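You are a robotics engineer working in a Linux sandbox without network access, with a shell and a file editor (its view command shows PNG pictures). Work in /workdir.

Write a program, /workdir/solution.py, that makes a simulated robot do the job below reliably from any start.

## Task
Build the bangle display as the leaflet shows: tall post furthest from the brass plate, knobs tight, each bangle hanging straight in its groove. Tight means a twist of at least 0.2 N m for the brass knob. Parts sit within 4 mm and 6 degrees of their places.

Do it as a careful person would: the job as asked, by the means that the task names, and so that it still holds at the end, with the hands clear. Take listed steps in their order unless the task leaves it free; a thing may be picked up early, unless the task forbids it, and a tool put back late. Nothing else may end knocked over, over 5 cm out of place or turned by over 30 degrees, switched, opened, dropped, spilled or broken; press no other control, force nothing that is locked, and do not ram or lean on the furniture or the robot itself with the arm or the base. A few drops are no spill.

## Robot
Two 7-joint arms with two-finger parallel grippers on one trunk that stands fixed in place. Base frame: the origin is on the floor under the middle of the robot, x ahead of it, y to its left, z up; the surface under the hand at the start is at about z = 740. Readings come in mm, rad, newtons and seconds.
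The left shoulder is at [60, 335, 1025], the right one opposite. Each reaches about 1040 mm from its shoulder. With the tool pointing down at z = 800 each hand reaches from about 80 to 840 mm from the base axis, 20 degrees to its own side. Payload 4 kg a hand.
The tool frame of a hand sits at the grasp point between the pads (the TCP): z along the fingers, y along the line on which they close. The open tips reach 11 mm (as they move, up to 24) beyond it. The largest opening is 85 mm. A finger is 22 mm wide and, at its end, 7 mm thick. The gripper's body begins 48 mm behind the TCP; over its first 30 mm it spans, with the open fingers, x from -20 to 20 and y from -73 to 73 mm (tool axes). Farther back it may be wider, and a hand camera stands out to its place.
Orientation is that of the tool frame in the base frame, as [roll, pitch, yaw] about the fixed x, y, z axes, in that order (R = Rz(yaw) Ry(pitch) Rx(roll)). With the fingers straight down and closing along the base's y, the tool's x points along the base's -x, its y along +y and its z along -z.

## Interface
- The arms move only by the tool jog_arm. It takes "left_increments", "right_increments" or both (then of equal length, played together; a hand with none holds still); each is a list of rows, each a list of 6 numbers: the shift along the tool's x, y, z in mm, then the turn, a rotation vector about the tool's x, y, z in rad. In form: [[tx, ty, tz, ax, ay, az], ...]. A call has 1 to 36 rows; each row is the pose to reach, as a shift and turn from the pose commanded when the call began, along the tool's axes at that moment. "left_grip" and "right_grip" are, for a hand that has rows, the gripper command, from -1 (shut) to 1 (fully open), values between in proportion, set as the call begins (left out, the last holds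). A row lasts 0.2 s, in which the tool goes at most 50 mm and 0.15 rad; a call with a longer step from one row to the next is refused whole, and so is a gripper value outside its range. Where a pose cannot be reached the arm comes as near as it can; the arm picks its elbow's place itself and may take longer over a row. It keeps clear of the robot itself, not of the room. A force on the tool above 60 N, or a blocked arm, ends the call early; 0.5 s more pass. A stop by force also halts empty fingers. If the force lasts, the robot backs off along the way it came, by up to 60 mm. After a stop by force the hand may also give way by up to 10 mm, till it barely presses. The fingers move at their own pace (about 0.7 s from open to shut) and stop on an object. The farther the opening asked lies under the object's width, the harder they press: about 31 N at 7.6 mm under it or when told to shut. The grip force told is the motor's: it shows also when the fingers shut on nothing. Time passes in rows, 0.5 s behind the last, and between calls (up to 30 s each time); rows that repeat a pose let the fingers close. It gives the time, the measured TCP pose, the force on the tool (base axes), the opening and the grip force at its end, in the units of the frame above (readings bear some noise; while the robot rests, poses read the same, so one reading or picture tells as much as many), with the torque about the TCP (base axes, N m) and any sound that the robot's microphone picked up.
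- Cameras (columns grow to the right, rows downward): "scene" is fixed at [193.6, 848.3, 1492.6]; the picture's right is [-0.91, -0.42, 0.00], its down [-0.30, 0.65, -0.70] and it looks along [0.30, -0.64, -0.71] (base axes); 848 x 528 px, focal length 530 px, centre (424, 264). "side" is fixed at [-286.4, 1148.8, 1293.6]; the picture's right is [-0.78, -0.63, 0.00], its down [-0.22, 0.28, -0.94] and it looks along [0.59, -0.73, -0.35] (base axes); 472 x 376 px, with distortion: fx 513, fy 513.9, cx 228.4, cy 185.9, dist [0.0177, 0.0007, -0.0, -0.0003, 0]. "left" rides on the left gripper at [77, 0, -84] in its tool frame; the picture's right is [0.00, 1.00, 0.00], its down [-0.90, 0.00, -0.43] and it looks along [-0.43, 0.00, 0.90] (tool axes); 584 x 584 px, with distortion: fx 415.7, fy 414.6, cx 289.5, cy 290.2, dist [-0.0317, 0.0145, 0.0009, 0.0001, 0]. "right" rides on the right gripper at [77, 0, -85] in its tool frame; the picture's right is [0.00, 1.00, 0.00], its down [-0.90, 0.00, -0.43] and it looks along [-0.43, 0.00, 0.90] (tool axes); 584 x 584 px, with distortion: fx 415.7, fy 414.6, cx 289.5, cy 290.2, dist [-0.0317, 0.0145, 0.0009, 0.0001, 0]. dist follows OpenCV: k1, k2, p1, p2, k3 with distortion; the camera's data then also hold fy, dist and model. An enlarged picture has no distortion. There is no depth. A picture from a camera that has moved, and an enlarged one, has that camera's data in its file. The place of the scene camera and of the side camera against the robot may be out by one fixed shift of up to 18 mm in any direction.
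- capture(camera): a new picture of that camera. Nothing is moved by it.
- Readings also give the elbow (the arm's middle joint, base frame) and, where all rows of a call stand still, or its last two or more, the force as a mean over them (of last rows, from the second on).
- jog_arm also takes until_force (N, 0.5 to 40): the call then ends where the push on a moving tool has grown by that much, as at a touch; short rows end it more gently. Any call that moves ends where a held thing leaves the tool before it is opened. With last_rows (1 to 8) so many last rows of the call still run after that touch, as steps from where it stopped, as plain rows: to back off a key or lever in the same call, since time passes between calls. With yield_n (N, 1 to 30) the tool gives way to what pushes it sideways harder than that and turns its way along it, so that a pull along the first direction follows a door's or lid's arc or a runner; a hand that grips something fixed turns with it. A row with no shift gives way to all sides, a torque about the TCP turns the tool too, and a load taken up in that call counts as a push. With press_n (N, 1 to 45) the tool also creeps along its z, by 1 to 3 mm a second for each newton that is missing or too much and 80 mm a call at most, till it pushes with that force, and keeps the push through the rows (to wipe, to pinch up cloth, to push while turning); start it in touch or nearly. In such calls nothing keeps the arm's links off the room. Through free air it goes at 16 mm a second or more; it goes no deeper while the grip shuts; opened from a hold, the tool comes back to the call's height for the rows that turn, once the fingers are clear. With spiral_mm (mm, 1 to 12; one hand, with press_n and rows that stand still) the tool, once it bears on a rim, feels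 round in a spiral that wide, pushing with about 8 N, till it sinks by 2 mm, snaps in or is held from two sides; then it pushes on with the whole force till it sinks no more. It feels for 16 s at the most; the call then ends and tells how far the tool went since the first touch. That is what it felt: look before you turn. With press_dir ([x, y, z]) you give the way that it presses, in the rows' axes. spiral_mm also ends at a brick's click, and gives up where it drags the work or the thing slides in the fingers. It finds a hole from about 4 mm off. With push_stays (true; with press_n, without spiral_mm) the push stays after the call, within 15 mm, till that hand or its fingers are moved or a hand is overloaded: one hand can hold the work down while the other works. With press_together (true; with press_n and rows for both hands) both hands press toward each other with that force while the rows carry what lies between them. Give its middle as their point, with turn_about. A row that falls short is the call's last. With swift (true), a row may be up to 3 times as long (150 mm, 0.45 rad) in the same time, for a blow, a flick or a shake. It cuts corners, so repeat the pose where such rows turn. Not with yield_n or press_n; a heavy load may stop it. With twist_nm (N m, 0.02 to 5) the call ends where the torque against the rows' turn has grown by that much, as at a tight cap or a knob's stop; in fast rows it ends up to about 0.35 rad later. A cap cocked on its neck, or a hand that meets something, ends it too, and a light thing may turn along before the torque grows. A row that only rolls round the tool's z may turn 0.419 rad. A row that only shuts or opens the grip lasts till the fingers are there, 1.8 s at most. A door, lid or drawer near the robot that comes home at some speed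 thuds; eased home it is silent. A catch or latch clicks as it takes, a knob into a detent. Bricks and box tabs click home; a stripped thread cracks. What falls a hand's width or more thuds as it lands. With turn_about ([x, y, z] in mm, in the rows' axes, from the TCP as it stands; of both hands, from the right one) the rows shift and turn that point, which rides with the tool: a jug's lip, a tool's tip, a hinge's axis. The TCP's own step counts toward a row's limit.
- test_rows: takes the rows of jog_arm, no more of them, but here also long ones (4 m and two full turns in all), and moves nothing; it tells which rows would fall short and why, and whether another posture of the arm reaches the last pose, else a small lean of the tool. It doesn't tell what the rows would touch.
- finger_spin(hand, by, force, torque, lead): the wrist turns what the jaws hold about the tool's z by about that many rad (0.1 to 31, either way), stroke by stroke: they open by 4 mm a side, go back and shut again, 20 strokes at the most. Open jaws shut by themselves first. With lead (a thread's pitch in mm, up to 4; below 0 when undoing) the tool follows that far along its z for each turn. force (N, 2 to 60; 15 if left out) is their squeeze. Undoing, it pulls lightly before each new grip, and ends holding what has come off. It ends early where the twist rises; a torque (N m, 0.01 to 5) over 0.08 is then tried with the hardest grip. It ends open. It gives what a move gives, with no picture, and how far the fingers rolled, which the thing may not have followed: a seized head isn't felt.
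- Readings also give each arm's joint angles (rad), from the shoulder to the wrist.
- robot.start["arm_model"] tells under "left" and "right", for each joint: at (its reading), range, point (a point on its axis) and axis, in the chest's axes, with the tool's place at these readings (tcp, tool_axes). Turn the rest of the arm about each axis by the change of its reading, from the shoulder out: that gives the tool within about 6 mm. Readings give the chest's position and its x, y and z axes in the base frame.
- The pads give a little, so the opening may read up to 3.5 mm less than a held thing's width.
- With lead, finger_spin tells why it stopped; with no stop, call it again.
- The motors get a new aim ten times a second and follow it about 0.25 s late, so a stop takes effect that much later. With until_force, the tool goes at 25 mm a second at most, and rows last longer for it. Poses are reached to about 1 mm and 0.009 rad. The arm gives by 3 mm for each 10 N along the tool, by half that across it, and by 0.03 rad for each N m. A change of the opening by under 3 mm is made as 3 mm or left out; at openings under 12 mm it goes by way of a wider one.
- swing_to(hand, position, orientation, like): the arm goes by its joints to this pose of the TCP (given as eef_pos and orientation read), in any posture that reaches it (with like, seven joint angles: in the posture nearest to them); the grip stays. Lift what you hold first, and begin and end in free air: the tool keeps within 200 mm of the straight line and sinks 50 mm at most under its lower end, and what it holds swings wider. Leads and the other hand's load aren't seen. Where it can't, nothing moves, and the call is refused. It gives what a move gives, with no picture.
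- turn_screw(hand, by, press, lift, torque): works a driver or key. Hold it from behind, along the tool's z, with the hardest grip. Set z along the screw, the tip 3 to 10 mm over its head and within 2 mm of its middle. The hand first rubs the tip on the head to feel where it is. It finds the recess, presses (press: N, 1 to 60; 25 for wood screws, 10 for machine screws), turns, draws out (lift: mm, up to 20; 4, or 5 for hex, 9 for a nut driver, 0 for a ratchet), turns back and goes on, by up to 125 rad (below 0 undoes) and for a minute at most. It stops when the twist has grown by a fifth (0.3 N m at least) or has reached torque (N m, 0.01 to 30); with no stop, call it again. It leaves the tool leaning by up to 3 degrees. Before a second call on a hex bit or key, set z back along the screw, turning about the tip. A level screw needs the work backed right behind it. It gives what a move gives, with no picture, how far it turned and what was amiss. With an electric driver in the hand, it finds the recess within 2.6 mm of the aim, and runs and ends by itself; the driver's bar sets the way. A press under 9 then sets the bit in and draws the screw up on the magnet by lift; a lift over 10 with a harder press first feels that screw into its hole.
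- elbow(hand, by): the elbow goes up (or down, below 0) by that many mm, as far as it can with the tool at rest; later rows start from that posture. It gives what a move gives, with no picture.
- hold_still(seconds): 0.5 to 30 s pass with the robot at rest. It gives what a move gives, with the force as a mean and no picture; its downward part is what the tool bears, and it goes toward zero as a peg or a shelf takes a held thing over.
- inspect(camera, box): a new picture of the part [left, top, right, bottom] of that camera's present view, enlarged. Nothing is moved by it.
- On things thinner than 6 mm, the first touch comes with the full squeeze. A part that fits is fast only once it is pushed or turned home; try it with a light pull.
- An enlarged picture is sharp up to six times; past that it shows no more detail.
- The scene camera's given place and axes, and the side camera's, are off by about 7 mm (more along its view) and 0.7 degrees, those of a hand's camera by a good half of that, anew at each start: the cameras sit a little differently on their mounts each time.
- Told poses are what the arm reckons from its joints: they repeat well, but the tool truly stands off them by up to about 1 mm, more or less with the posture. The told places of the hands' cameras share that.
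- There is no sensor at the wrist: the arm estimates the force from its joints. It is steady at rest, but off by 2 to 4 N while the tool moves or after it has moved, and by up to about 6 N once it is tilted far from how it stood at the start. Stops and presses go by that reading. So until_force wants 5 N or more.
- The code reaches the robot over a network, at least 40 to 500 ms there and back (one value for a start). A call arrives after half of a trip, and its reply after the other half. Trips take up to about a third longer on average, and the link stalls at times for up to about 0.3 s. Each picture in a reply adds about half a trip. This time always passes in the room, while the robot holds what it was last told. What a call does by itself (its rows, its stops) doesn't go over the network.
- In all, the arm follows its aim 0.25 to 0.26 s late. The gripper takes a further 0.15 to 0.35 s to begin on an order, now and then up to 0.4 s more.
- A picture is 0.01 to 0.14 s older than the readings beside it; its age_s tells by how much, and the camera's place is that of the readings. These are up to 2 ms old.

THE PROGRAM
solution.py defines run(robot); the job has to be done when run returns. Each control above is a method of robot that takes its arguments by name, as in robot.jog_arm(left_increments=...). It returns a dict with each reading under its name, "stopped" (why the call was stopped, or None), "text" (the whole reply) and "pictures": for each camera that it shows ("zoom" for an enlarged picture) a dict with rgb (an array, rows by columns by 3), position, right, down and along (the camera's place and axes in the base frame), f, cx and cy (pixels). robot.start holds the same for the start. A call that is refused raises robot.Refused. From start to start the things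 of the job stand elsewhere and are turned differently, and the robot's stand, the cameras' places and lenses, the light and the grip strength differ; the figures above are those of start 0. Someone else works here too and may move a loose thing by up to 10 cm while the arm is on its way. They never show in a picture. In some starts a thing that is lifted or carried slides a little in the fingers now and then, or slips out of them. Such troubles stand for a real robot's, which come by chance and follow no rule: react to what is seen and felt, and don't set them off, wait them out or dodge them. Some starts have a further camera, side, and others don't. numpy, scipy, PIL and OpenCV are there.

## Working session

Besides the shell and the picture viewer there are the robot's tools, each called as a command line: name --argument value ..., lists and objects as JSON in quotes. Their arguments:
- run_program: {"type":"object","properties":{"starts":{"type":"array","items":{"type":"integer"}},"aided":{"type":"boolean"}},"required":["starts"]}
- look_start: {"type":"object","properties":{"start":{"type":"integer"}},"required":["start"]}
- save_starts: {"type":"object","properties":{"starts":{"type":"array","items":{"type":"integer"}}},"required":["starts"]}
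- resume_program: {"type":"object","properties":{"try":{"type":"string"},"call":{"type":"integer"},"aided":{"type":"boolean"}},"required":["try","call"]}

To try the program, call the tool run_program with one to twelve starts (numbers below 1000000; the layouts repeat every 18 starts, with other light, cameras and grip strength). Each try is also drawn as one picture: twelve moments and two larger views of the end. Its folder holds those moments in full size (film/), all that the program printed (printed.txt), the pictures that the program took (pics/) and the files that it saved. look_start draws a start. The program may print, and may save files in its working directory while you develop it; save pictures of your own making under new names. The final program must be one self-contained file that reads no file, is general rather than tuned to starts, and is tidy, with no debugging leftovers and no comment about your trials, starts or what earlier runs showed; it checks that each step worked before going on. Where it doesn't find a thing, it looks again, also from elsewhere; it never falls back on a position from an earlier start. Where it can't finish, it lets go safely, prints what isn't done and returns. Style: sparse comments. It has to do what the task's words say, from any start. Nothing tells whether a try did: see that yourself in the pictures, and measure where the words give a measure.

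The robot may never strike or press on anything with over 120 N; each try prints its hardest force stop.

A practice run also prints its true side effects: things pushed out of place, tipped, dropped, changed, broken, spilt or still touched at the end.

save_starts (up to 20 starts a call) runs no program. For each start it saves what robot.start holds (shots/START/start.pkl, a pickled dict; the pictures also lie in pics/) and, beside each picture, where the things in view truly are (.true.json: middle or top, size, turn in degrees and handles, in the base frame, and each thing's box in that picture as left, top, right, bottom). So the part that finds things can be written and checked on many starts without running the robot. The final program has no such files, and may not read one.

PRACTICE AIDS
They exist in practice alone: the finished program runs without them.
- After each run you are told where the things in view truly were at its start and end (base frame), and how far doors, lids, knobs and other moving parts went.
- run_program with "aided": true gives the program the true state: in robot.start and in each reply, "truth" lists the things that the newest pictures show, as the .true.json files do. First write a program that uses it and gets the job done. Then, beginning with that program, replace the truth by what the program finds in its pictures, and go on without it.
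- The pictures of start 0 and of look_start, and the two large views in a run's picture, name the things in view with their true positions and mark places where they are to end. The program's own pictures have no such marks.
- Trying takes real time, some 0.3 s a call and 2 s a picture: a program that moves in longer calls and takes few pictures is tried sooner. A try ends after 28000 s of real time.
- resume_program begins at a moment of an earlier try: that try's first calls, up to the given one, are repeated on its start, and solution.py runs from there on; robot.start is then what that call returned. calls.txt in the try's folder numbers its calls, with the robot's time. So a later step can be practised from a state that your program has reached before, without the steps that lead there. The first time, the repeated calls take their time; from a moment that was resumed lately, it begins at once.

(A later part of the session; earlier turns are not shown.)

```bash
cd /workdir; cat src/a_base.py src/b_see.py
```

```text
"""Builds the bangle display with the left arm, guided by that hand's camera. Lengths are in mm."""
from collections import namedtuple

import cv2
import numpy as np
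from scipy.linalg import eigh
from scipy.ndimage import gaussian_filter1d
from scipy.optimize import least_squares, minimize
from scipy.spatial.distance import cdist
from scipy.spatial.transform import Rotation

TABLE_Z = 740.0
TRAY_TOP = 6.0
PLINTH = (260.0, 160.0, 30.0)
SOCKET_Y, SOCKET_WIDTH, SOCKET_DEPTH = 48.0, 20.7, 21.0
RACK_TOP, RACK_FLOOR = 30.0, 10.0
POST_WIDTH, TENON_WIDTH, TENON_LENGTH, STUD_LENGTH = 20.0, 14.0, 35.0, 11.0
HUB = (40.0, 40.0, 36.0)
BAR_END, BAR_RADIUS, GROOVE_RADIUS = 130.0, 18.0, 15.0
GROOVES = (45.0, 78.0, 111.0)
KNOB_RADIUS, KNURL, KNOB_HEIGHT = 13.0, 10.0, 21.5
RING_RADIUS, BEAD_RADIUS = 35.0, 5.0
RING_STAND, BOX_TOP = 46.0, 35.0
RING_SAG = 15.0

# The leaflet: the side of the plinth (the brass plate is at -y) and the bangles from the hub outward.
Tier = namedtuple('Tier', 'name length side colours')
TIERS = (Tier('short', 110.0, -1, ('green', 'blue', 'purple')),
         Tier('tall', 200.0, 1, ('red', 'orange', 'yellow')))

X, Y, Z = np.eye(3)
DOWN = np.diag([-1.0, 1.0, -1.0])
CAMERA_AT, CAMERA_PITCH = np.array([77.0, 0.0, -84.0]), 25.45
rad = np.radians


def rot(vector):
    return cv2.Rodrigues(np.asarray(vector, float))[0]


def rotvec(matrix):
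    return Rotation.from_matrix(matrix).as_rotvec()


def frame(place=(0, 0, 0), axes=np.eye(3)):
    pose = np.eye(4)
    pose[:3, :3], pose[:3, 3] = axes, place
    return pose


def apply(pose, points):
    return np.asarray(points, float) @ pose[:3, :3].T + pose[:3, 3]


def inverse(pose):
    return frame(-pose[:3, 3] @ pose[:3, :3], pose[:3, :3].T)


def nudged(pose, step):
    """The pose after a shift and a turn (degrees) along its own axes."""
    return pose @ frame(step[:3], rot(rad(step[3:])))


def shifted(pose, by):
    return frame(pose[:3, 3] + by, pose[:3, :3])


def at_height(pose, z):
    return shifted(pose, Z * (z - pose[2, 3]))


def flat(place, yaw):
    return frame(place, rot(Z * rad(yaw)))


def heading(vector):
    return np.degrees(np.arctan2(vector[1], vector[0]))


def unit(vectors):
    return vectors / np.maximum(np.linalg.norm(vectors, axis=-1, keepdims=True), 1e-9)


def apart(a, b):
    return np.linalg.norm(a[:3, 3] - b[:3, 3])


def angle(a, b):
    return np.degrees(np.arccos(np.clip(unit(a) @ unit(b), -1, 1)))


def ramp(value, zero, one):
    return np.clip((value - zero) / (one - zero), 0, 1)


def grid(xs, ys, zs):
    return np.stack(np.meshgrid(xs, ys, zs), -1).reshape(-1, 3).astype(float)


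def circle(radius, z, count=24):
    turn = np.linspace(0, 2 * np.pi, count, endpoint=False)
    return np.c_[radius * np.cos(turn), radius * np.sin(turn), np.full(count, float(z))]


def square(width, z, y=0.0):
    return np.array([[-1, -1, 0], [1, -1, 0], [1, 1, 0], [-1, 1, 0]]) * width / 2 + (0, y, z)


def block(length, width, low, high):
    return grid((-length / 2, length / 2), (-width / 2, width / 2), (low, high))


# ---------------------------------------------------------------- pictures

# Hue, its tolerance, and the saturations at which a colour begins and is sure.
TINTS = {'red': (2, 7, .5, .62), 'orange': (20, 6, .68, .76), 'yellow': (46, 10, .62, .72),
         'green': (115, 22, .32, .42), 'blue': (222, 20, .3, .45), 'purple': (280, 22, .3, .42),
         'brass': (43, 11, .48, .6)}


def finger_hulls(opening):
    """Convex pieces of the gripper that its own camera sees, in the tool frame."""
    tip = np.interp(opening, (29, 51, 85), (24.5, 21.5, 13))
    gap = opening / 2 + 0.3
    hulls = [grid((-20, 20), (-40, 40), (-62, -56))]
    for side in (-1, 1):
        pad = np.vstack([grid((-12, 12), (gap, gap + 9), [tip]), grid((-12, 12), (gap, gap + 15), (tip - 8, tip - 60))])
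        link = np.vstack([grid((-14, 14), (gap + 3, gap + 32), (tip - 38, tip - 60)), grid((-14, 14), (35, 76), (-62, -75))])
        hulls += [pad * (1, side, 1), link * (1, side, 1)]
    return hulls


class View:
    """One picture with its camera; `mount` corrects the told place of the camera on the hand."""

    def __init__(self, picture, tool, opening, mount):
        self.rgb = np.asarray(picture['rgb'])[..., :3].astype(np.float32)
        u, _, vt = np.linalg.svd(np.c_[picture['right'], picture['down'], picture['along']])
        self.told = frame(picture['position'], u @ vt)
        self.focal = np.array([picture['f'], picture.get('fy', picture['f'])], float)
        self.middle = np.array([picture['cx'], picture['cy']], float)
        self.lens = np.array(picture.get('dist', np.zeros(5)), float)
        self.tool = tool
        self.materials = {}
        smooth = cv2.GaussianBlur(self.rgb, (0, 0), 0.7)
        tint = (smooth[..., :2] - smooth[..., 1:]) / (smooth.sum(2, keepdims=True) + 90)
        self.layers = np.dstack([self.rgb.mean(2), 420 * tint]).astype(np.float32)
        self.remount(mount)
        self.mask = np.ones(self.rgb.shape[:2], np.uint8)
        self.hide(tool, finger_hulls(opening), 1)

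    def remount(self, mount):
        self.pose = nudged(self.told, mount)
        self.eye = self.pose[:3, 3]

    def project(self, points):
        local = (np.asarray(points, float) - self.eye) @ self.pose[:3, :3]
        depth = np.maximum(local[..., 2], 5.0)
        x, y = local[..., 0] / depth, local[..., 1] / depth
        k1, k2, p1, p2, k3 = self.lens
        r = np.minimum(x * x + y * y, 1.5)
        gain = 1 + r * (k1 + r * (k2 + r * k3))
        bent = np.stack([x * gain + 2 * p1 * x * y + p2 * (r + 2 * x * x),
                         y * gain + p1 * (r + 2 * y * y) + 2 * p2 * x * y], -1)
        return bent * self.focal + self.middle

    def scale(self, points):
        """Pixels per mm."""
        return self.focal[0] / np.maximum((points - self.eye) @ self.pose[:3, 2], 5.0)

    def hide(self, pose, hulls, margin=3):
        for hull in hulls:
            corners = cv2.convexHull(self.project(apply(pose, hull)).clip(-2e4, 2e4).round().astype(np.int32))
            cv2.fillConvexPoly(self.mask, corners, 0)
            cv2.polylines(self.mask, [corners], True, 0, 2 * margin)

    def without(self, pose, hulls, margin=3):
        """A copy in which what these solids cover is left out."""
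        other = object.__new__(View)
        other.__dict__.update(self.__dict__, mask=self.mask.copy())
        other.hide(pose, hulls, margin)
        return other

    def sees(self, pixels, border=4):
        size = np.array(self.mask.shape[::-1])
        index = pixels.round().clip(0, size - 1).astype(int)
        inside = ((pixels > border) & (pixels < size - 1 - border)).all(-1)
        return inside & (self.mask[index[..., 1], index[..., 0]] > 0)

    def material(self, name):
        """How much each pixel looks like this material, from 0 to 1."""
        if name not in self.materials:
            smooth = cv2.GaussianBlur(self.rgb, (0, 0), 0.8) / 255
            hue, sat, val = cv2.split(cv2.cvtColor(smooth, cv2.COLOR_RGB2HSV))
            hue = (hue + 40) % 360 - 40
            if name == 'wood':
                like = (ramp(hue, 6, 12) * ramp(hue, 40, 34) * ramp(sat, .22, .35) * ramp(sat, .8, .72)
                        * np.maximum(ramp(hue, 30, 27), ramp(val, .62, .48)))
            elif name == 'velvet':
                like = ramp(sat, .36, .24) * ramp(val, .45, .65) * np.maximum(ramp(abs(hue - 40), 45, 30), ramp(sat, .1, .05))
            elif name == 'dark':
                like = ramp(val, .38, .2)
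            else:
                middle, spread, weak, strong = TINTS[name]
                like = ramp(abs(hue - middle), 1.5 * spread, spread) * ramp(sat, weak, strong) * ramp(val, .06, .14)
                if name == 'brass':
                    like *= ramp(val, .35, .5)
            self.materials[name] = like.astype(np.float32)
        return self.materials[name]

    def sample(self, name, points, unseen=0.0):
        pixels = self.project(points).astype(np.float32)
        rows = pixels.reshape(-1, pixels.shape[-2], 2)
        like = cv2.remap(self.material(name), rows[..., 0], rows[..., 1], cv2.INTER_LINEAR).reshape(pixels.shape[:-1])
        return np.where(self.sees(pixels, 1), like, unseen)

    def contrast(self, pixels, normals):
        """How plainly an edge crosses these normals at these pixels, from 0 to 1."""
        if 'slopes' not in self.materials:
            smooth = cv2.GaussianBlur(self.layers, (0, 0), 1.0)
            du, dv = (cv2.Sobel(smooth, -1, k, 1 - k, scale=0.125) for k in (1, 0))
            self.materials['slopes'] = np.dstack([(du * du).sum(2), 2 * (du * dv).sum(2), (dv * dv).sum(2)])
        pixels = pixels.astype(np.float32)
        tensor = cv2.remap(self.materials['slopes'], pixels[..., 0], pixels[..., 1], cv2.INTER_LINEAR)
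        u, v = normals.T.astype(np.float32)
        across = (tensor * np.c_[u * u, u * v, v * v]).sum(2)
        return np.maximum(2 * across - tensor[..., 0] - tensor[..., 2], 0) / (across + 40)

    def edges(self, points, tangents, reach):
        """The strongest edge across each outline point: its pixel, the normal, the offset and the strength."""
        start = self.project(points)
        along = unit(self.project(points + 0.2 * tangents) - start)
        normal = np.c_[-along[:, 1], along[:, 0]]
        steps = np.arange(-reach - 2, reach + 2.01, 0.5)
        spots = (start[:, None, None] + steps[None, :, None, None] * normal[:, None, None]
                 + np.arange(-2, 3)[None, None, :, None] * along[:, None, None]).astype(np.float32)
        spots = spots.reshape(len(start), -1, 2)
        profile = cv2.remap(self.layers, spots[..., 0], spots[..., 1], cv2.INTER_LINEAR, borderMode=cv2.BORDER_REPLICATE)
        profile = profile.reshape(len(start), len(steps), 5, 3).mean(2)
        slope = np.linalg.norm(gaussian_filter1d(profile, 1.6, axis=1, order=1), axis=2)
        usable = self.sees(start[:, None] + steps[None, :, None] * normal[:, None], 1)
        best = (slope * usable * (1 - 0.3 * (steps / (reach + 2)) ** 2))[:, 4:-4].argmax(1) + 4
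        before, peak, after = (slope[np.arange(len(start)), best + k] for k in (-1, 0, 1))
        offset = steps[best] + 0.5 * np.clip(0.5 * (before - after) / np.minimum(before - 2 * peak + after, -1e-6), -1, 1)
        return start + offset[:, None] * normal, normal, offset, peak


# ---------------------------------------------------------------- shapes of the parts

def along_path(corners, spacing, closed=True):
    """Points and tangents along a polygon, keeping a little off its sharp corners."""
    corners = np.asarray(corners, float)
    if closed:
        corners = np.vstack([corners, corners[:1]])
    lengths = np.linalg.norm(np.diff(corners, axis=0), axis=1)
    ends = np.cumsum(lengths)
    count = max(4, int(ends[-1] / spacing))
    marks = (np.arange(count) + 0.5) * ends[-1] / count
    index = np.searchsorted(ends, marks)
    left = ends[index] - marks
    tangents = unit(corners[index + 1] - corners[index])
    keep = (lengths[index] < 3 * spacing) | (np.minimum(left, lengths[index] - left) > 0.5 * spacing)
    return np.hstack([corners[index + 1] - tangents * left[:, None], tangents])[keep]


def silhouette(view, pose, hulls, spacing):
    """The outline of a union of convex solids, as rows of point and tangent in their frame."""
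    pixels = [view.project(apply(pose, hull)).astype(np.float32) for hull in hulls]
    order = [cv2.convexHull(p, returnPoints=False).ravel() for p in pixels]
    rows = []
    for i, hull in enumerate(hulls):
        path = along_path(hull[order[i]], spacing[i])
        spots = view.project(apply(pose, path[:, :3]))
        free = [all(cv2.pointPolygonTest(pixels[k][order[k]], tuple(spot), True) < -1.5
                    for k in range(len(hulls)) if k != i) for spot in spots.tolist()]
        rows.append(path[free])
    return np.vstack(rows)


def balls(centres, radius):
    return np.c_[centres, np.broadcast_to(radius, len(centres))]


def turns(axis, degrees):
    return [frame(axes=rot(axis * rad(d))) for d in degrees]


class Pads:
    """The free edges of the wide open pads, in the tool frame."""

    def outline(self, view, pose):
        return np.vstack([along_path(np.array(edge) * (1, side, 1), 2, closed=False) for side in (-1, 1)
                          for edge in ([(-7, 42.5, 11), (7, 42.5, 11)], [(-10.6, 42.5, 6), (-10.6, 42.5, -22)])])


class Plinth:
    """Its frame is in the middle of its top, x along its length."""
    hulls = [block(*PLINTH[:2], -PLINTH[2], 0)]
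    marks = [('wood', grid(np.linspace(-120, 120, 9), (-70, -35, 0, 35, 70), [0]), 1.0),
             ('wood', along_path(square(2, 0) * (152, 102, 0), 25)[:, :3], -1.0),
             ('dark', grid((-4, 4), (-52, -44, 44, 52), [0]), 0.1)]

    def outline(self, view, pose):
        sockets = [along_path(square(SOCKET_WIDTH, 0, side * SOCKET_Y), 3.5) for side in (-1, 1)]
        return np.vstack([silhouette(view, pose, self.hulls, [7])] + sockets)


class Socket:
    def outline(self, view, pose):
        return along_path(square(SOCKET_WIDTH, 0), 1.0)


# Every part that is handled has: hulls (what it hides), balls (the room it takes), marks (its materials),
# likes (turns that leave it as it is), held (its pose in the tool frame), and the jaws' width on it,
# their opening round it, how far they reach over it, and from how far it is looked at.

class Post:
    """Its frame is in the middle of its foot."""
    likes = turns(Z, range(0, 360, 90))
    width, opening, overlap, spare, standoff, lift = TENON_WIDTH, 36.0, 44.0, 8.0, 66.0, 45.0
    kind = 'post'

    def __init__(self, length):
        self.length = length
        neck = length + TENON_LENGTH
        self.top = neck + STUD_LENGTH
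        self.held = frame((0, 0, length + 26), DOWN)
        self.stud = np.vstack([circle(2.9, neck + 2, 12), circle(2.9, self.top - 0.5, 12)])
        tenon = np.vstack([block(TENON_WIDTH, TENON_WIDTH, length, neck - 2), square(TENON_WIDTH - 2, neck)])
        self.hulls = [block(POST_WIDTH, POST_WIDTH, 0, length), tenon, self.stud]
        levels = np.arange(12, self.top, 12)
        self.balls = balls(grid([0], [0], levels), np.interp(levels, (length - 10, length, neck), (13, 10, 6)))
        levels = np.linspace(SOCKET_DEPTH + 5, length, 7)
        self.marks = [('wood', grid([0], [0], np.r_[levels, neck - 12]), 1.0),
                      ('wood', np.vstack([circle(24, z, 6) for z in levels[::2]]), -0.6),
                      ('wood', grid([0], [0], (self.top + 12, self.top + 24)), -0.2),
                      ('brass', grid([0], [0], (self.top - 5, self.top - 1)), 0.35)]

    def outline(self, view, pose):
        body = block(POST_WIDTH, POST_WIDTH, SOCKET_DEPTH - 0.5, self.length)
        return np.vstack([silhouette(view, pose, [body, self.hulls[1]], [4, 1.5]), silhouette(view, pose, [self.stud], [1.5])])

    def locate(self, view, guess):
        return fit_edges([view], self, guess, (4, 4, 1, 0.2, 0.2, 1.5))
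< truncated lines 345-364 >
...ar and z along the hole."""
    likes = turns(Z, (0, 180))
    width, opening, overlap, spare, standoff, lift = HUB[1], 52.0, 30.0, 15.0, 110.0, 60.0
    kind, rests, yaws, cell, plain = 'bar', TABLE_Z + TRAY_TOP + BAR_RADIUS, np.arange(0, 180, 4.0), 4.0, 1.4
    held = frame((0, 0, 12.5), DOWN)
    profile = np.array([(HUB[0] / 2, BAR_RADIUS)]
                       + [step for g in GROOVES for step in ((g - 9, BAR_RADIUS), (g, GROOVE_RADIUS), (g + 9, BAR_RADIUS))]
                       + [(BAR_END - 3, BAR_RADIUS), (BAR_END, BAR_RADIUS - 3)])
    hub = block(*HUB[:2], -HUB[2] / 2, HUB[2] / 2)
    hulls = [hub] + [np.vstack([circle(BAR_RADIUS, x, 16) for x in ends])[:, ::-1]
                     for ends in ((HUB[0] / 2, BAR_END), (-HUB[0] / 2, -BAR_END))]
    balls = np.vstack([balls(grid(np.arange(-117, 118, 13), [0], [0]), 18.5), balls(block(22, 22, -9, 9), 11)])
    marks = [('wood', np.delete(grid((-14, 0, 14), (-14, 0, 14), [18]), 4, 0), 1.0),
             ('dark', grid([0], [0], [18]), 0.15),
             ('velvet', grid(np.r_[-120:-25:15, 30:125:15], (-7, 7), [10]), 1.0),
             ('velvet', grid(np.r_[-120:-25:30, 30:125:30], (-27, 27), [0]), -0.3),
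             ('wood', grid((-34, 34), (-8, 8), [10]), -0.5)]

    def outline(self, view, pose):
        eye = apply(inverse(pose), view.eye)
        facing, distance = np.arctan2(eye[2], eye[1]), np.hypot(eye[1], eye[2])
        xs = np.arange(HUB[0] / 2 + 4.5, BAR_END - 4, 2.0)
        radii = np.interp(xs, *self.profile.T)
        slopes = (np.interp(xs + 0.1, *self.profile.T) - radii) / 0.1
        rows = []
        for side in (-1, 1):
            spread = np.arccos(np.clip((radii + slopes * (side * eye[0] - xs)) / distance, -1, 1))
            for turn in (facing - spread, facing + spread):
                out = np.c_[np.zeros(len(xs)), np.cos(turn), np.sin(turn)]
                points = side * xs[:, None] * X + radii[:, None] * out
                rows.append(np.hstack([points, unit(side * X + slopes[:, None] * out)])[abs(side * eye[0] - xs) < 1.4 * distance])
            cap = np.vstack([circle(r, side * x) for x, r in self.profile[-3:]])[:, ::-1]
            end = silhouette(view, pose, [cap], [2])
            rows.append(end[side * end[:, 0] > BAR_END - 3.5])
        rows = np.vstack(rows)
        rows = rows[view.without(pose, [self.hub]).sees(view.project(apply(pose, rows[:, :3])))]
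        return np.vstack([rows, along_path(square(HUB[0], HUB[2] / 2), 2), along_path(square(TENON_WIDTH + 0.7, HUB[2] / 2), 1.5)])

    def locate(self, view, guess):
        return fit_edges([view], self, guess, (4, 4, 3, 3, 1, 2))

    spot = locate

    def in_hand(self, view, guess, doubt=1.0):
        grip = apply(inverse(guess), view.tool[:3, 3])
        return fit_edges([view], self, guess, doubt * np.array([3, 0.3, 2, 0.3, 2.5, 0.3]), pivot=grip)


class Knob:
    """Its frame is in the middle of its underside."""
    likes = turns(Z, range(0, 360, 15))
    width, opening, overlap, spare, standoff, lift = 25.0, 38.0, 20.0, 3.0, 60.0, 35.0
    kind, rests, yaws, cell, plain = 'knob', TABLE_Z + RACK_TOP, (0,), 2.0, 0.6
    held = frame((0, 0, 26), DOWN)
    hulls = [np.vstack([circle(KNOB_RADIUS, 0, 32)] + [circle(KNOB_RADIUS * np.cos(a), KNURL + (KNOB_HEIGHT - KNURL) * np.sin(a), 32)
                                                       for a in np.linspace(0, 1.5, 7)])]
    balls = balls([(0, 0, 9)], 14)
    marks = [('brass', np.vstack([circle(6, 12, 8), circle(10, 12, 12)]), 1.0), ('brass', circle(21, 10, 16), -1.0)]

    def outline(self, view, pose):
        return silhouette(view, pose, self.hulls, [1.2])

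    def locate(self, view, guess):
        return fit_edges([view], self, guess, (4, 4, 0.4, 0.1, 0.1, 0.01))

    spot = locate

    def in_hand(self, view, guess, doubt=1.0):
        return fit_edges([view], self, guess, doubt * np.array([2.5, 0.3, 0.7, 0.1, 0.5, 0.01]))


class Ring:
    """A bangle; its frame is in its middle, x along its axis."""
    likes = [flip @ turn for flip in turns(Z, (0, 180)) for turn in turns(X, range(0, 360, 5))]
    width, opening, overlap, spare, standoff, lift = 2 * BEAD_RADIUS, 20.0, 13.0, 2.0, 50.0, 90.0
    rests, yaws, cell, plain = TABLE_Z + RING_STAND, np.arange(0, 180, 6.0), 3.0, 0.6
    held = frame((0, 0, 53), np.c_[Y, X, -Z])
    line = circle(RING_RADIUS, 0, 60)[:, ::-1]
    hulls = [np.vstack([circle(RING_RADIUS + BEAD_RADIUS * np.cos(a) - 0.15, BEAD_RADIUS * np.sin(a), 60)
                        for a in np.linspace(-np.pi / 2, np.pi / 2, 11)])[:, ::-1]]
    balls = balls(line[::3], 6)

    def __init__(self, colour):
        self.colour, self.kind = colour, f'{colour} bangle'
        arc = self.line[::3][self.line[::3, 2] > -1]
        self.marks = [(colour, arc, 1.0), (colour, np.vstack([arc + 13 * X, arc - 13 * X]), -1.0),
                      (colour, grid([0], (-52, 52), [0]), -0.3)]

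    def outline(self, view, pose):
        """Seen edge-on, the two ends of the row of beads."""
        rows = silhouette(view, pose, self.hulls, [0.5])
        return rows[abs(rows[:, 3]) > 0.6]

    def spot(self, view, guess):
        return fit_ring([view], self.colour, guess, (3, 5, 0, 0, 1.5, 4), floor=TABLE_Z + BOX_TOP)

    def locate(self, view, guess):
        rough = fit_ring([view], self.colour, guess, (3, 3, 0, 0, 1, 2))
        ends = fit_edges([view], self, rough.pose, (0.2, 2.5, 0.3, 0.01, 0.01, 0.01))
        return Fit(ends.pose if ends.quality > 0.5 else rough.pose, rough.quality)

    def in_hand(self, view, guess, doubt=1.0):
        rough = fit_ring([view], self.colour, guess, (0.7, 4 * doubt, 0, 0, 0, 0.7))
        ends = fit_edges([view], self, rough.pose, (0.3, 3 * doubt, 3 * doubt, 0.01, 0.01, 0.01))
        return Fit(ends.pose if ends.quality > 0.5 else rough.pose, rough.quality)


# ---------------------------------------------------------------- finding parts

Fit = namedtuple('Fit', 'pose quality')
FAINT = 0.8


def search(views, marks, z, around, reach, yaws=(0,), cell=3.0, count=4):
    """The best level poses of a part at height z, by the materials that the pictures show at its marks."""
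    pad = int(max(np.hypot(*points[:, :2].T).max() for _, points, _ in marks) / cell) + 2
    nx, ny = (2 * int(r / cell) + 1 for r in np.broadcast_to(reach, 2))
    xs, ys = (around[k] + cell * (np.arange(n + 2 * pad) - pad - n // 2) for k, n in enumerate((nx, ny)))
    plane = np.stack(np.meshgrid(xs, ys, [0.0], indexing='ij'), -1)[:, :, 0]
    maps = {}
    scores = np.zeros((len(yaws), nx, ny), np.float32)
    for name, points, weight in marks:
        for score, yaw in zip(scores, yaws):
            for x, y, height in points @ rot(Z * rad(yaw)).T:
                key = name, round(height)
                if key not in maps:
                    seen = np.array([v.sample(name, plane + Z * (z + height), np.nan) for v in views])
                    known = ~np.isnan(seen)
                    maps[key] = ((np.nansum(seen, 0) + 0.003) / (known.sum(0) + 0.01)).astype(np.float32)
                i, j = pad + round(x / cell), pad + round(y / cell)
                score += weight / len(points) * maps[key][i:i + nx, j:j + ny]
    best, found = scores.max(0), []
    gap = int(20 / cell)
    for _ in range(count):
        i, j = np.unravel_index(best.argmax(), best.shape)
        found.append(Fit(flat((xs[pad + i], ys[pad + j], z), yaws[scores[:, i, j].argmax()]), float(best[i, j])))
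        best[max(i - gap, 0):i + gap + 1, max(j - gap, 0):j + gap + 1] = -9
    return found


def matches(view, part, pose, reach):
    rows = part.outline(view, pose)
    rows = rows[view.sees(view.project(apply(pose, rows[:, :3])))]
    if not len(rows):
        return np.zeros((0, 3)), np.zeros((0, 2)), np.zeros((0, 2)), np.zeros(0), np.zeros(0)
    return (rows[:, :3],) + view.edges(apply(pose, rows[:, :3]), rows[:, 3:] @ pose[:3, :3].T, reach)


def snap(views, part, posed):
    """The step that puts most of the outline on edges, tried over the three directions that move it most."""
    tracks = []
    for view in views:
        points, _, normals, _, _ = matches(view, part, posed(np.zeros(6)), 1)
        if len(points):
            every = 1 + len(points) // 150
            points, normals = points[::every], normals[::every]
            pixels = view.project(apply(posed(np.zeros(6)), points))
            moves = np.array([view.project(apply(posed(0.1 * d), points)) - pixels for d in np.eye(6)]) * 10
            tracks.append((view, pixels, normals, moves))
    if not tracks:
        return np.zeros(6)
    across = np.hstack([(moves * normals).sum(2) for _, _, normals, moves in tracks])
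    sizes, directions = np.linalg.eigh(across @ across.T / across.shape[1])
    counts = np.minimum(np.sqrt(np.maximum(sizes[3:], 0)) * 1.7, (5, 14, 22)).astype(int)
    steps = grid(*(np.arange(-n, n + 1) * 2 / max(n, 1) for n in counts)) @ directions[:, 3:].T
    score = sum(view.contrast(pixels + np.tensordot(steps, moves, 1), normals).sum(1) for view, pixels, normals, moves in tracks)
    return steps[(score * (1 - 0.012 * (steps ** 2).sum(1))).argmax()]


def fit_edges(views, part, guess, doubt, pivot=(0, 0, 0), reaches=(6, 4, 3, 2)):
    """Draws a part's outline onto the edges in the pictures.

    `doubt` is how far the guess may be off, along and about its own axes through `pivot`. The quality
    is the share of the outline that lies on edges, taken in the direction that is worst supported.
    """
    doubt = np.asarray(doubt, float)
    start, back = guess @ frame(pivot), frame(-np.asarray(pivot, float))

    def posed(step):
        return nudged(start, step * doubt) @ back

    def misses(step):
        pose = posed(step)
        return np.concatenate([((view.project(apply(pose, points)) - pixels) * normals).sum(1)
                               for view, (points, pixels, normals, _, _) in zip(views, found)])

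    step = snap(views, part, posed)
    for reach in list(reaches) + [5]:
        found = [matches(view, part, posed(step), reach) for view in views]
        strong = np.concatenate([f[4] for f in found]) > FAINT
        if strong.sum() < 12:
            return Fit(guess, 0.0)
        miss = misses(step)
        slopes = np.array([(misses(step + 0.01 * d) - miss) / 0.01 for d in np.eye(6)]).T
        change = np.zeros(6)
        for width in np.geomspace(reach, max(reach / 5, 0.5), 8):
            weights = 0.3 * strong / (width ** 2 + (miss + slopes @ change) ** 2)
            change = -np.linalg.solve(slopes.T * weights @ slopes + np.eye(6), slopes.T * weights @ miss + step)
        previous, step = step, step + change
    scales = np.concatenate([view.scale(apply(guess, f[0])) for view, f in zip(views, found)])
    good = strong & (abs(miss) < np.clip(0.6 * scales, 1.3, 2.5))
    support = eigh(slopes[good].T @ slopes[good] + 30 * np.eye(6), slopes.T @ slopes + 30 * np.eye(6), eigvals_only=True)
    return Fit(posed(previous), float(min(good.mean(), 0.5 * (good.mean() + support[0]))))


def fit_ring(views, colour, guess, doubt, floor=-np.inf):
    """Lays a drawn bangle over the pixels of its colour; the quality is how well the two agree."""
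    doubt = np.asarray(doubt, float)
    free = np.flatnonzero(doubt)
    gains = [np.where(view.mask > 0, view.material(colour) - 0.45, 0).astype(np.float32) for view in views]

    def posed(values):
        step = np.zeros(6)
        step[free] = values * doubt[free]
        return nudged(guess, step)

    def cover(pose):
        points = apply(pose, Ring.line)
        points = points[points[:, 2] > floor]
        gain = area = 0.0
        for view, gains_here in zip(views, gains):
            pixels, radii = view.project(points), 0.88 * BEAD_RADIUS * view.scale(points)
            low = np.maximum((pixels - radii[:, None]).min(0) - 2, 0).astype(int)
            high = np.minimum((pixels + radii[:, None]).max(0) + 3, view.mask.shape[::-1]).astype(int)
            if (high <= low).any():
                continue
            drawn = np.zeros((high - low)[::-1], np.uint8)
            for (u, v), radius in zip(((pixels - low) * 16).astype(int).tolist(), (radii * 16 - 8).astype(int).tolist()):
                cv2.circle(drawn, (u, v), max(radius, 1), 255, -1, cv2.LINE_AA, 4)
            window = np.s_[low[1]:high[1], low[0]:high[0]]
            size = 255 * view.scale(guess[:3, 3]) ** 2
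            gain += float((drawn * gains_here[window]).sum()) / size
            area += float((drawn * view.mask[window]).sum()) / size
        return gain, area

    values = np.zeros(len(free))
    for size in (0.7, 0.2):
        simplex = values + size * np.vstack([np.zeros(len(free)), np.eye(len(free))])
        values = minimize(lambda v: 3 * v @ v - cover(posed(v))[0], values, method='Nelder-Mead',
                          options=dict(initial_simplex=simplex, xatol=0.02, fatol=0.3, maxfev=200)).x
    gain, area = cover(posed(values))
    return Fit(posed(values), 0.45 + gain / area if area > 150 else 0.0)


def plate_shows(view, plinth):
    """How much yellower the middle of the plinth's front is than its ends."""
    if apply(inverse(plinth), view.eye)[1] > -PLINTH[1] / 2 - 60:
        return 0.0
    tones = []
    for xs in (np.arange(-40, 41, 4), np.r_[-110:-65:4, 70:111:4]):
        pixels = view.project(apply(plinth, grid(xs, [-PLINTH[1] / 2], (-18, -15, -12))))
        pixels = pixels[view.sees(pixels)].round().astype(int)
        if len(pixels) < 20:
            return 0.0
        red, green, blue = np.median(view.rgb[pixels[:, 1], pixels[:, 0]], axis=0) + 4
        tones.append(green * green / (red * blue))
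    return float(np.log(tones[0] / tones[1]))


def calibrate(views, plinth):
    """The camera's mounting error and the plinth's pose, from views of it and of the wide open pads."""
    doubt = np.array([5, 5, 6, 1, 1, 1, 30, 30, 4, 0.02, 0.02, 10])
    state = np.zeros(12)
    part, pads = Plinth(), Pads()
    unmasked = [view.without(view.tool, []) for view in views]
    for view in unmasked:
        view.mask[:] = 1

    def sightings(state):
        for view in views + unmasked:
            view.remount(state[:6])
        return [(view, part, nudged(plinth, state[6:])) for view in views] + [(view, pads, view.tool) for view in unmasked]

    def misses(state):
        rows = [((view.project(apply(pose, points)) - pixels) * normals).sum(1)[strength > FAINT]
                for (view, _, pose), (points, pixels, normals, _, strength) in zip(sightings(state), found)]
        return np.concatenate(rows + [2 * state / doubt])

    for turn, reach in enumerate((16, 12, 8, 5, 8, 4, 2)):
        found = [matches(*seen, reach) for seen in sightings(state)[:None if turn > 3 else len(views)]]
        state = least_squares(misses, state, loss='cauchy', f_scale=max(reach / 4, 0.7), x_scale=doubt).x
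    quality = min(np.mean(abs(matches(*seen, 4)[3]) < 1.3) for seen in sightings(state)[:len(views)])
    return state[:6], Fit(nudged(plinth, state[6:]), quality)
```

```bash
cd /workdir; cat src/c_arm.py
```

```text
# ---------------------------------------------------------------- the arm

class Trouble(Exception):
    """A step that did not work out."""


class Dropped(Trouble):
    """The hand has lost what it held."""


def hand_pose(place, yaw, lean=0.0):
    """Fingers down. At yaw 0 the camera is on the robot's side; a lean takes the wrist away from that side."""
    return frame(place, rot(Z * rad(yaw)) @ rot(Y * rad(lean)) @ DOWN)


def backed(tool, distance):
    return tool @ frame((0, 0, -distance))


def hand_balls(opening):
    tip = np.interp(opening, (29, 51, 85), (24, 21, 11))
    gap = opening / 2
    finger = np.vstack([balls(grid((-7, 0, 7), [gap + 4], [tip - 4]), 4), balls(grid((-5, 5), [gap + 6.5], tip - np.r_[13, 24, 35]), 7),
                        [(0, gap + 19, tip - 50, 14), (0, gap / 2 + 40, -50, 14), (0, 55, -72, 16)]])
    body = [(0, 0, -72, 25), (0, 0, -105, 40), (0, 0, -150, 45), (0, 0, -200, 46), (0, 0, -250, 46), (0, 0, -300, 50),
            (84, 0, -104, 21), (56, 0, -112, 20), (-44, 0, -106, 22), (58, -25, -160, 27), (58, 25, -160, 27)]
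    return np.vstack([finger, finger * (1, -1, 1, 1), body])


def posture(start, hand, angles):
    """The tool's pose and the joints' places at these joint angles."""
    model = start['arm_model'][hand]
    link = frame(start['chest position'], np.array(start['chest axes']).T)
    places = []
    for point, axis, home, value in zip(np.array(model['point']), np.array(model['axis']), model['at'], angles):
        places.append(apply(link, point))
        turn = rot(unit(axis) * (value - home))
        link = link @ frame(point - turn @ point, turn)
    return link @ frame(model['tcp'], np.array(model['tool_axes']).T), places


class Arm:
    """The left arm. `aim` follows the commanded pose, since the rows of a move count from it."""

    def __init__(self, robot):
        self.robot = robot
        self.state = dict(robot.start)
        self.aim = self.pose
        self.mount = np.zeros(6)
        self.holding = None
        tool, joints = posture(robot.start, 'left', np.zeros(7))
        self.shoulder = joints[1]
        self.links = np.linalg.norm(np.diff([joints[1], joints[3], joints[5], tool[:3, 3]], axis=0), axis=1)

    @property
    def pose(self):
        return frame(self.state['left_eef_pos'], Rotation.from_euler('xyz', self.state['left_orientation']).as_matrix())

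    @property
    def opening(self):
        return self.state['left_opening']

    def call(self, control, **arguments):
        try:
            reply = getattr(self.robot, control)(**arguments)
        except self.robot.Refused as refusal:
            raise Trouble(f'{control} was refused: {refusal}')
        self.state.update(reply)
        if reply.get('stopped'):
            self.aim = self.pose
        if self.holding and self.opening < self.holding - 5:
            self.holding = None
            raise Dropped('it slipped out of the fingers')
        return reply

    def elbow_for(self, tool, spare=10):
        """Where the elbow is at its highest for this pose, or None if the pose is out of reach."""
        upper, fore, hand = self.links
        wrist = apply(tool, (0, 0, -hand))
        span = np.linalg.norm(wrist - self.shoulder)
        if not 260 + spare < span < upper + fore - spare:
            return None
        out = (wrist - self.shoulder) / span
        along = (upper ** 2 - fore ** 2 + span ** 2) / (2 * span)
        elbow = self.shoulder + along * out + np.sqrt(upper ** 2 - along ** 2) * unit(Z - out[2] * out)
        return elbow if angle(wrist - elbow, tool[:3, 2]) < 116 - spare / 3 else None

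    def split(self, tool):
        """The wrist's roll, counted from its stop, the yaw that it gives, and the lean that is left."""
        _, _, z, w = Rotation.from_matrix(tool[:3, :3] @ DOWN).as_quat()
        bearing = heading(tool[:3, 3] - self.shoulder)
        roll = (np.degrees(2 * np.arctan2(z, w)) - bearing) % 360
        return roll, bearing + roll, rotvec(rot(-Z * rad(bearing + roll)) @ tool[:3, :3] @ DOWN)

    def reaches(self, *tools):
        return all(self.elbow_for(tool) is not None and 18 < self.split(tool)[0] < 342 for tool in tools)

    def within_reach(self, tool):
        """The pose with the wrist leaned as far as is needed to bring it into reach."""
        axis = unit(np.cross(Z, tool[:3, 3] - self.shoulder))
        for lean in sorted(range(-45, 46, 3), key=abs):
            leaned = frame(tool[:3, 3], rot(axis * rad(lean)) @ tool[:3, :3])
            if self.elbow_for(leaned, 20 if lean else 10) is not None:
                return leaned
        return tool

    def line(self, start, goal, pace, turn=0.13):
        """Poses on the straight way, eased at both ends; the wrist never rolls through its stop."""
        (_, yaw, lean), (_, last_yaw, last_lean) = self.split(start), self.split(goal)
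        count = np.ceil(max(apart(start, goal) / pace, (rad(abs(last_yaw - yaw)) + np.linalg.norm(last_lean - lean)) / turn, 1))
        shares = np.arange(1, count + 1) / count if count < 3 or pace < 10 else np.r_[np.arange(0.5, count), count] / count
        return [frame(start[:3, 3] + t * (goal[:3, 3] - start[:3, 3]),
                      rot(Z * rad(yaw + t * (last_yaw - yaw))) @ rot(lean + t * (last_lean - lean)) @ DOWN) for t in shares]

    def move(self, *goals, pace=45.0, opening=None, **options):
        """Straight moves from goal to goal; tells why they were stopped, if they were."""
        path = []
        for start, goal in zip((self.aim,) + goals, goals):
            path += self.line(start, goal, pace) + [goal] * (not options)
        if opening is not None:
            options['left_grip'] = opening / 42.5 - 1
        while path:
            rows = []
            while path and len(rows) < 36 and (not rows or np.linalg.norm(rows[-1][3:]) < 2.6):
                last = path.pop(0)
                step = inverse(self.aim) @ last
                rows.append(np.r_[step[:3, 3], rotvec(step[:3, :3])].tolist())
            self.aim = last
            stopped = self.call('jog_arm', left_increments=rows, **options).get('stopped')
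            if stopped:
                return stopped
        return None

    def travel(self, *goals, **options):
        """A move through free air, which has to arrive."""
        for _ in range(2):
            stopped = self.move(*goals, **options)
            if stopped:
                self.rest()
                raise Trouble(f'the arm was stopped: {stopped}')
            off = inverse(self.aim) @ self.pose
            if np.linalg.norm(off[:3, 3]) < 2 and np.linalg.norm(rotvec(off[:3, :3])) < 0.015:
                return
            self.aim, goals = self.pose, goals[-1:]
        if apart(self.pose, goals[-1]) > 8:
            raise Trouble('the arm fell short of its goal')

    def align(self, goal, point=(0, 0, 0), within=0.5):
        """Brings a point that rides with the tool to where this pose would have it."""
        for _ in range(4):
            error = apply(goal, point) - apply(self.pose, point)
            if np.linalg.norm(error * (1, 1, 0.4)) < within:
                return
            self.move(shifted(self.aim, error))

    def feel(self, *shifts, pace=5.0, force=7):
        """Shifts that end at a touch; tells whether there was one."""
        return bool(self.move(*(shifted(self.aim, by) for by in np.cumsum(shifts, axis=0)), pace=pace, until_force=force))

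    def rest(self, rows=2, **options):
        return self.call('jog_arm', left_increments=[[0.0] * 6] * rows, **options)

    def press(self, force, **options):
        self.rest(4, press_n=force, **options)
        self.aim = self.pose

    def roll(self, by, sink=0.0):
        count = int(np.ceil(abs(by) / 0.41))
        rows = [[0, 0, sink * k / count, 0, 0, by * k / count] for k in range(1, count + 1)]
        self.aim = self.aim @ frame((0, 0, sink), rot(Z * by))
        return self.call('jog_arm', left_increments=rows).get('stopped')

    def grip(self, opening):
        self.holding = None
        self.rest(1, left_grip=opening / 42.5 - 1)

    def raise_elbow(self):
        best = self.elbow_for(self.pose)
        if best is not None and best[2] - self.state['left_elbow'][2] > 40:
            self.call('elbow', hand='left', by=float(best[2] - self.state['left_elbow'][2]))

    def look(self):
        picture = self.call('capture', camera='left')['pictures']['left']
        return View(picture, self.pose, self.opening, self.mount)

    def zoom(self, view, points):
        """An enlarged picture round these points of the present view."""
        pixels = view.project(points)
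        half = max(49, np.ptp(pixels, axis=0).max() / 2 + 12)
        middle = np.clip((pixels.min(0) + pixels.max(0)) / 2, half, np.array(view.mask.shape[::-1]) - half)
        box = np.r_[middle - half, middle + half].round().astype(int).tolist()
        return View(self.call('inspect', camera='left', box=box)['pictures']['zoom'], self.pose, self.opening, self.mount)

    def park_other(self):
        """Folds the right arm up, out of the way."""
        angles = [0.0, -0.6, 0.0, 1.2, 0.0, 1.5, float(self.state['right_joint angles'][6])]
        tool, _ = posture(self.robot.start, 'right', angles)
        self.call('swing_to', hand='right', position=tool[:3, 3].tolist(), like=angles,
                  orientation=Rotation.from_matrix(tool[:3, :3]).as_euler('xyz').tolist())
```

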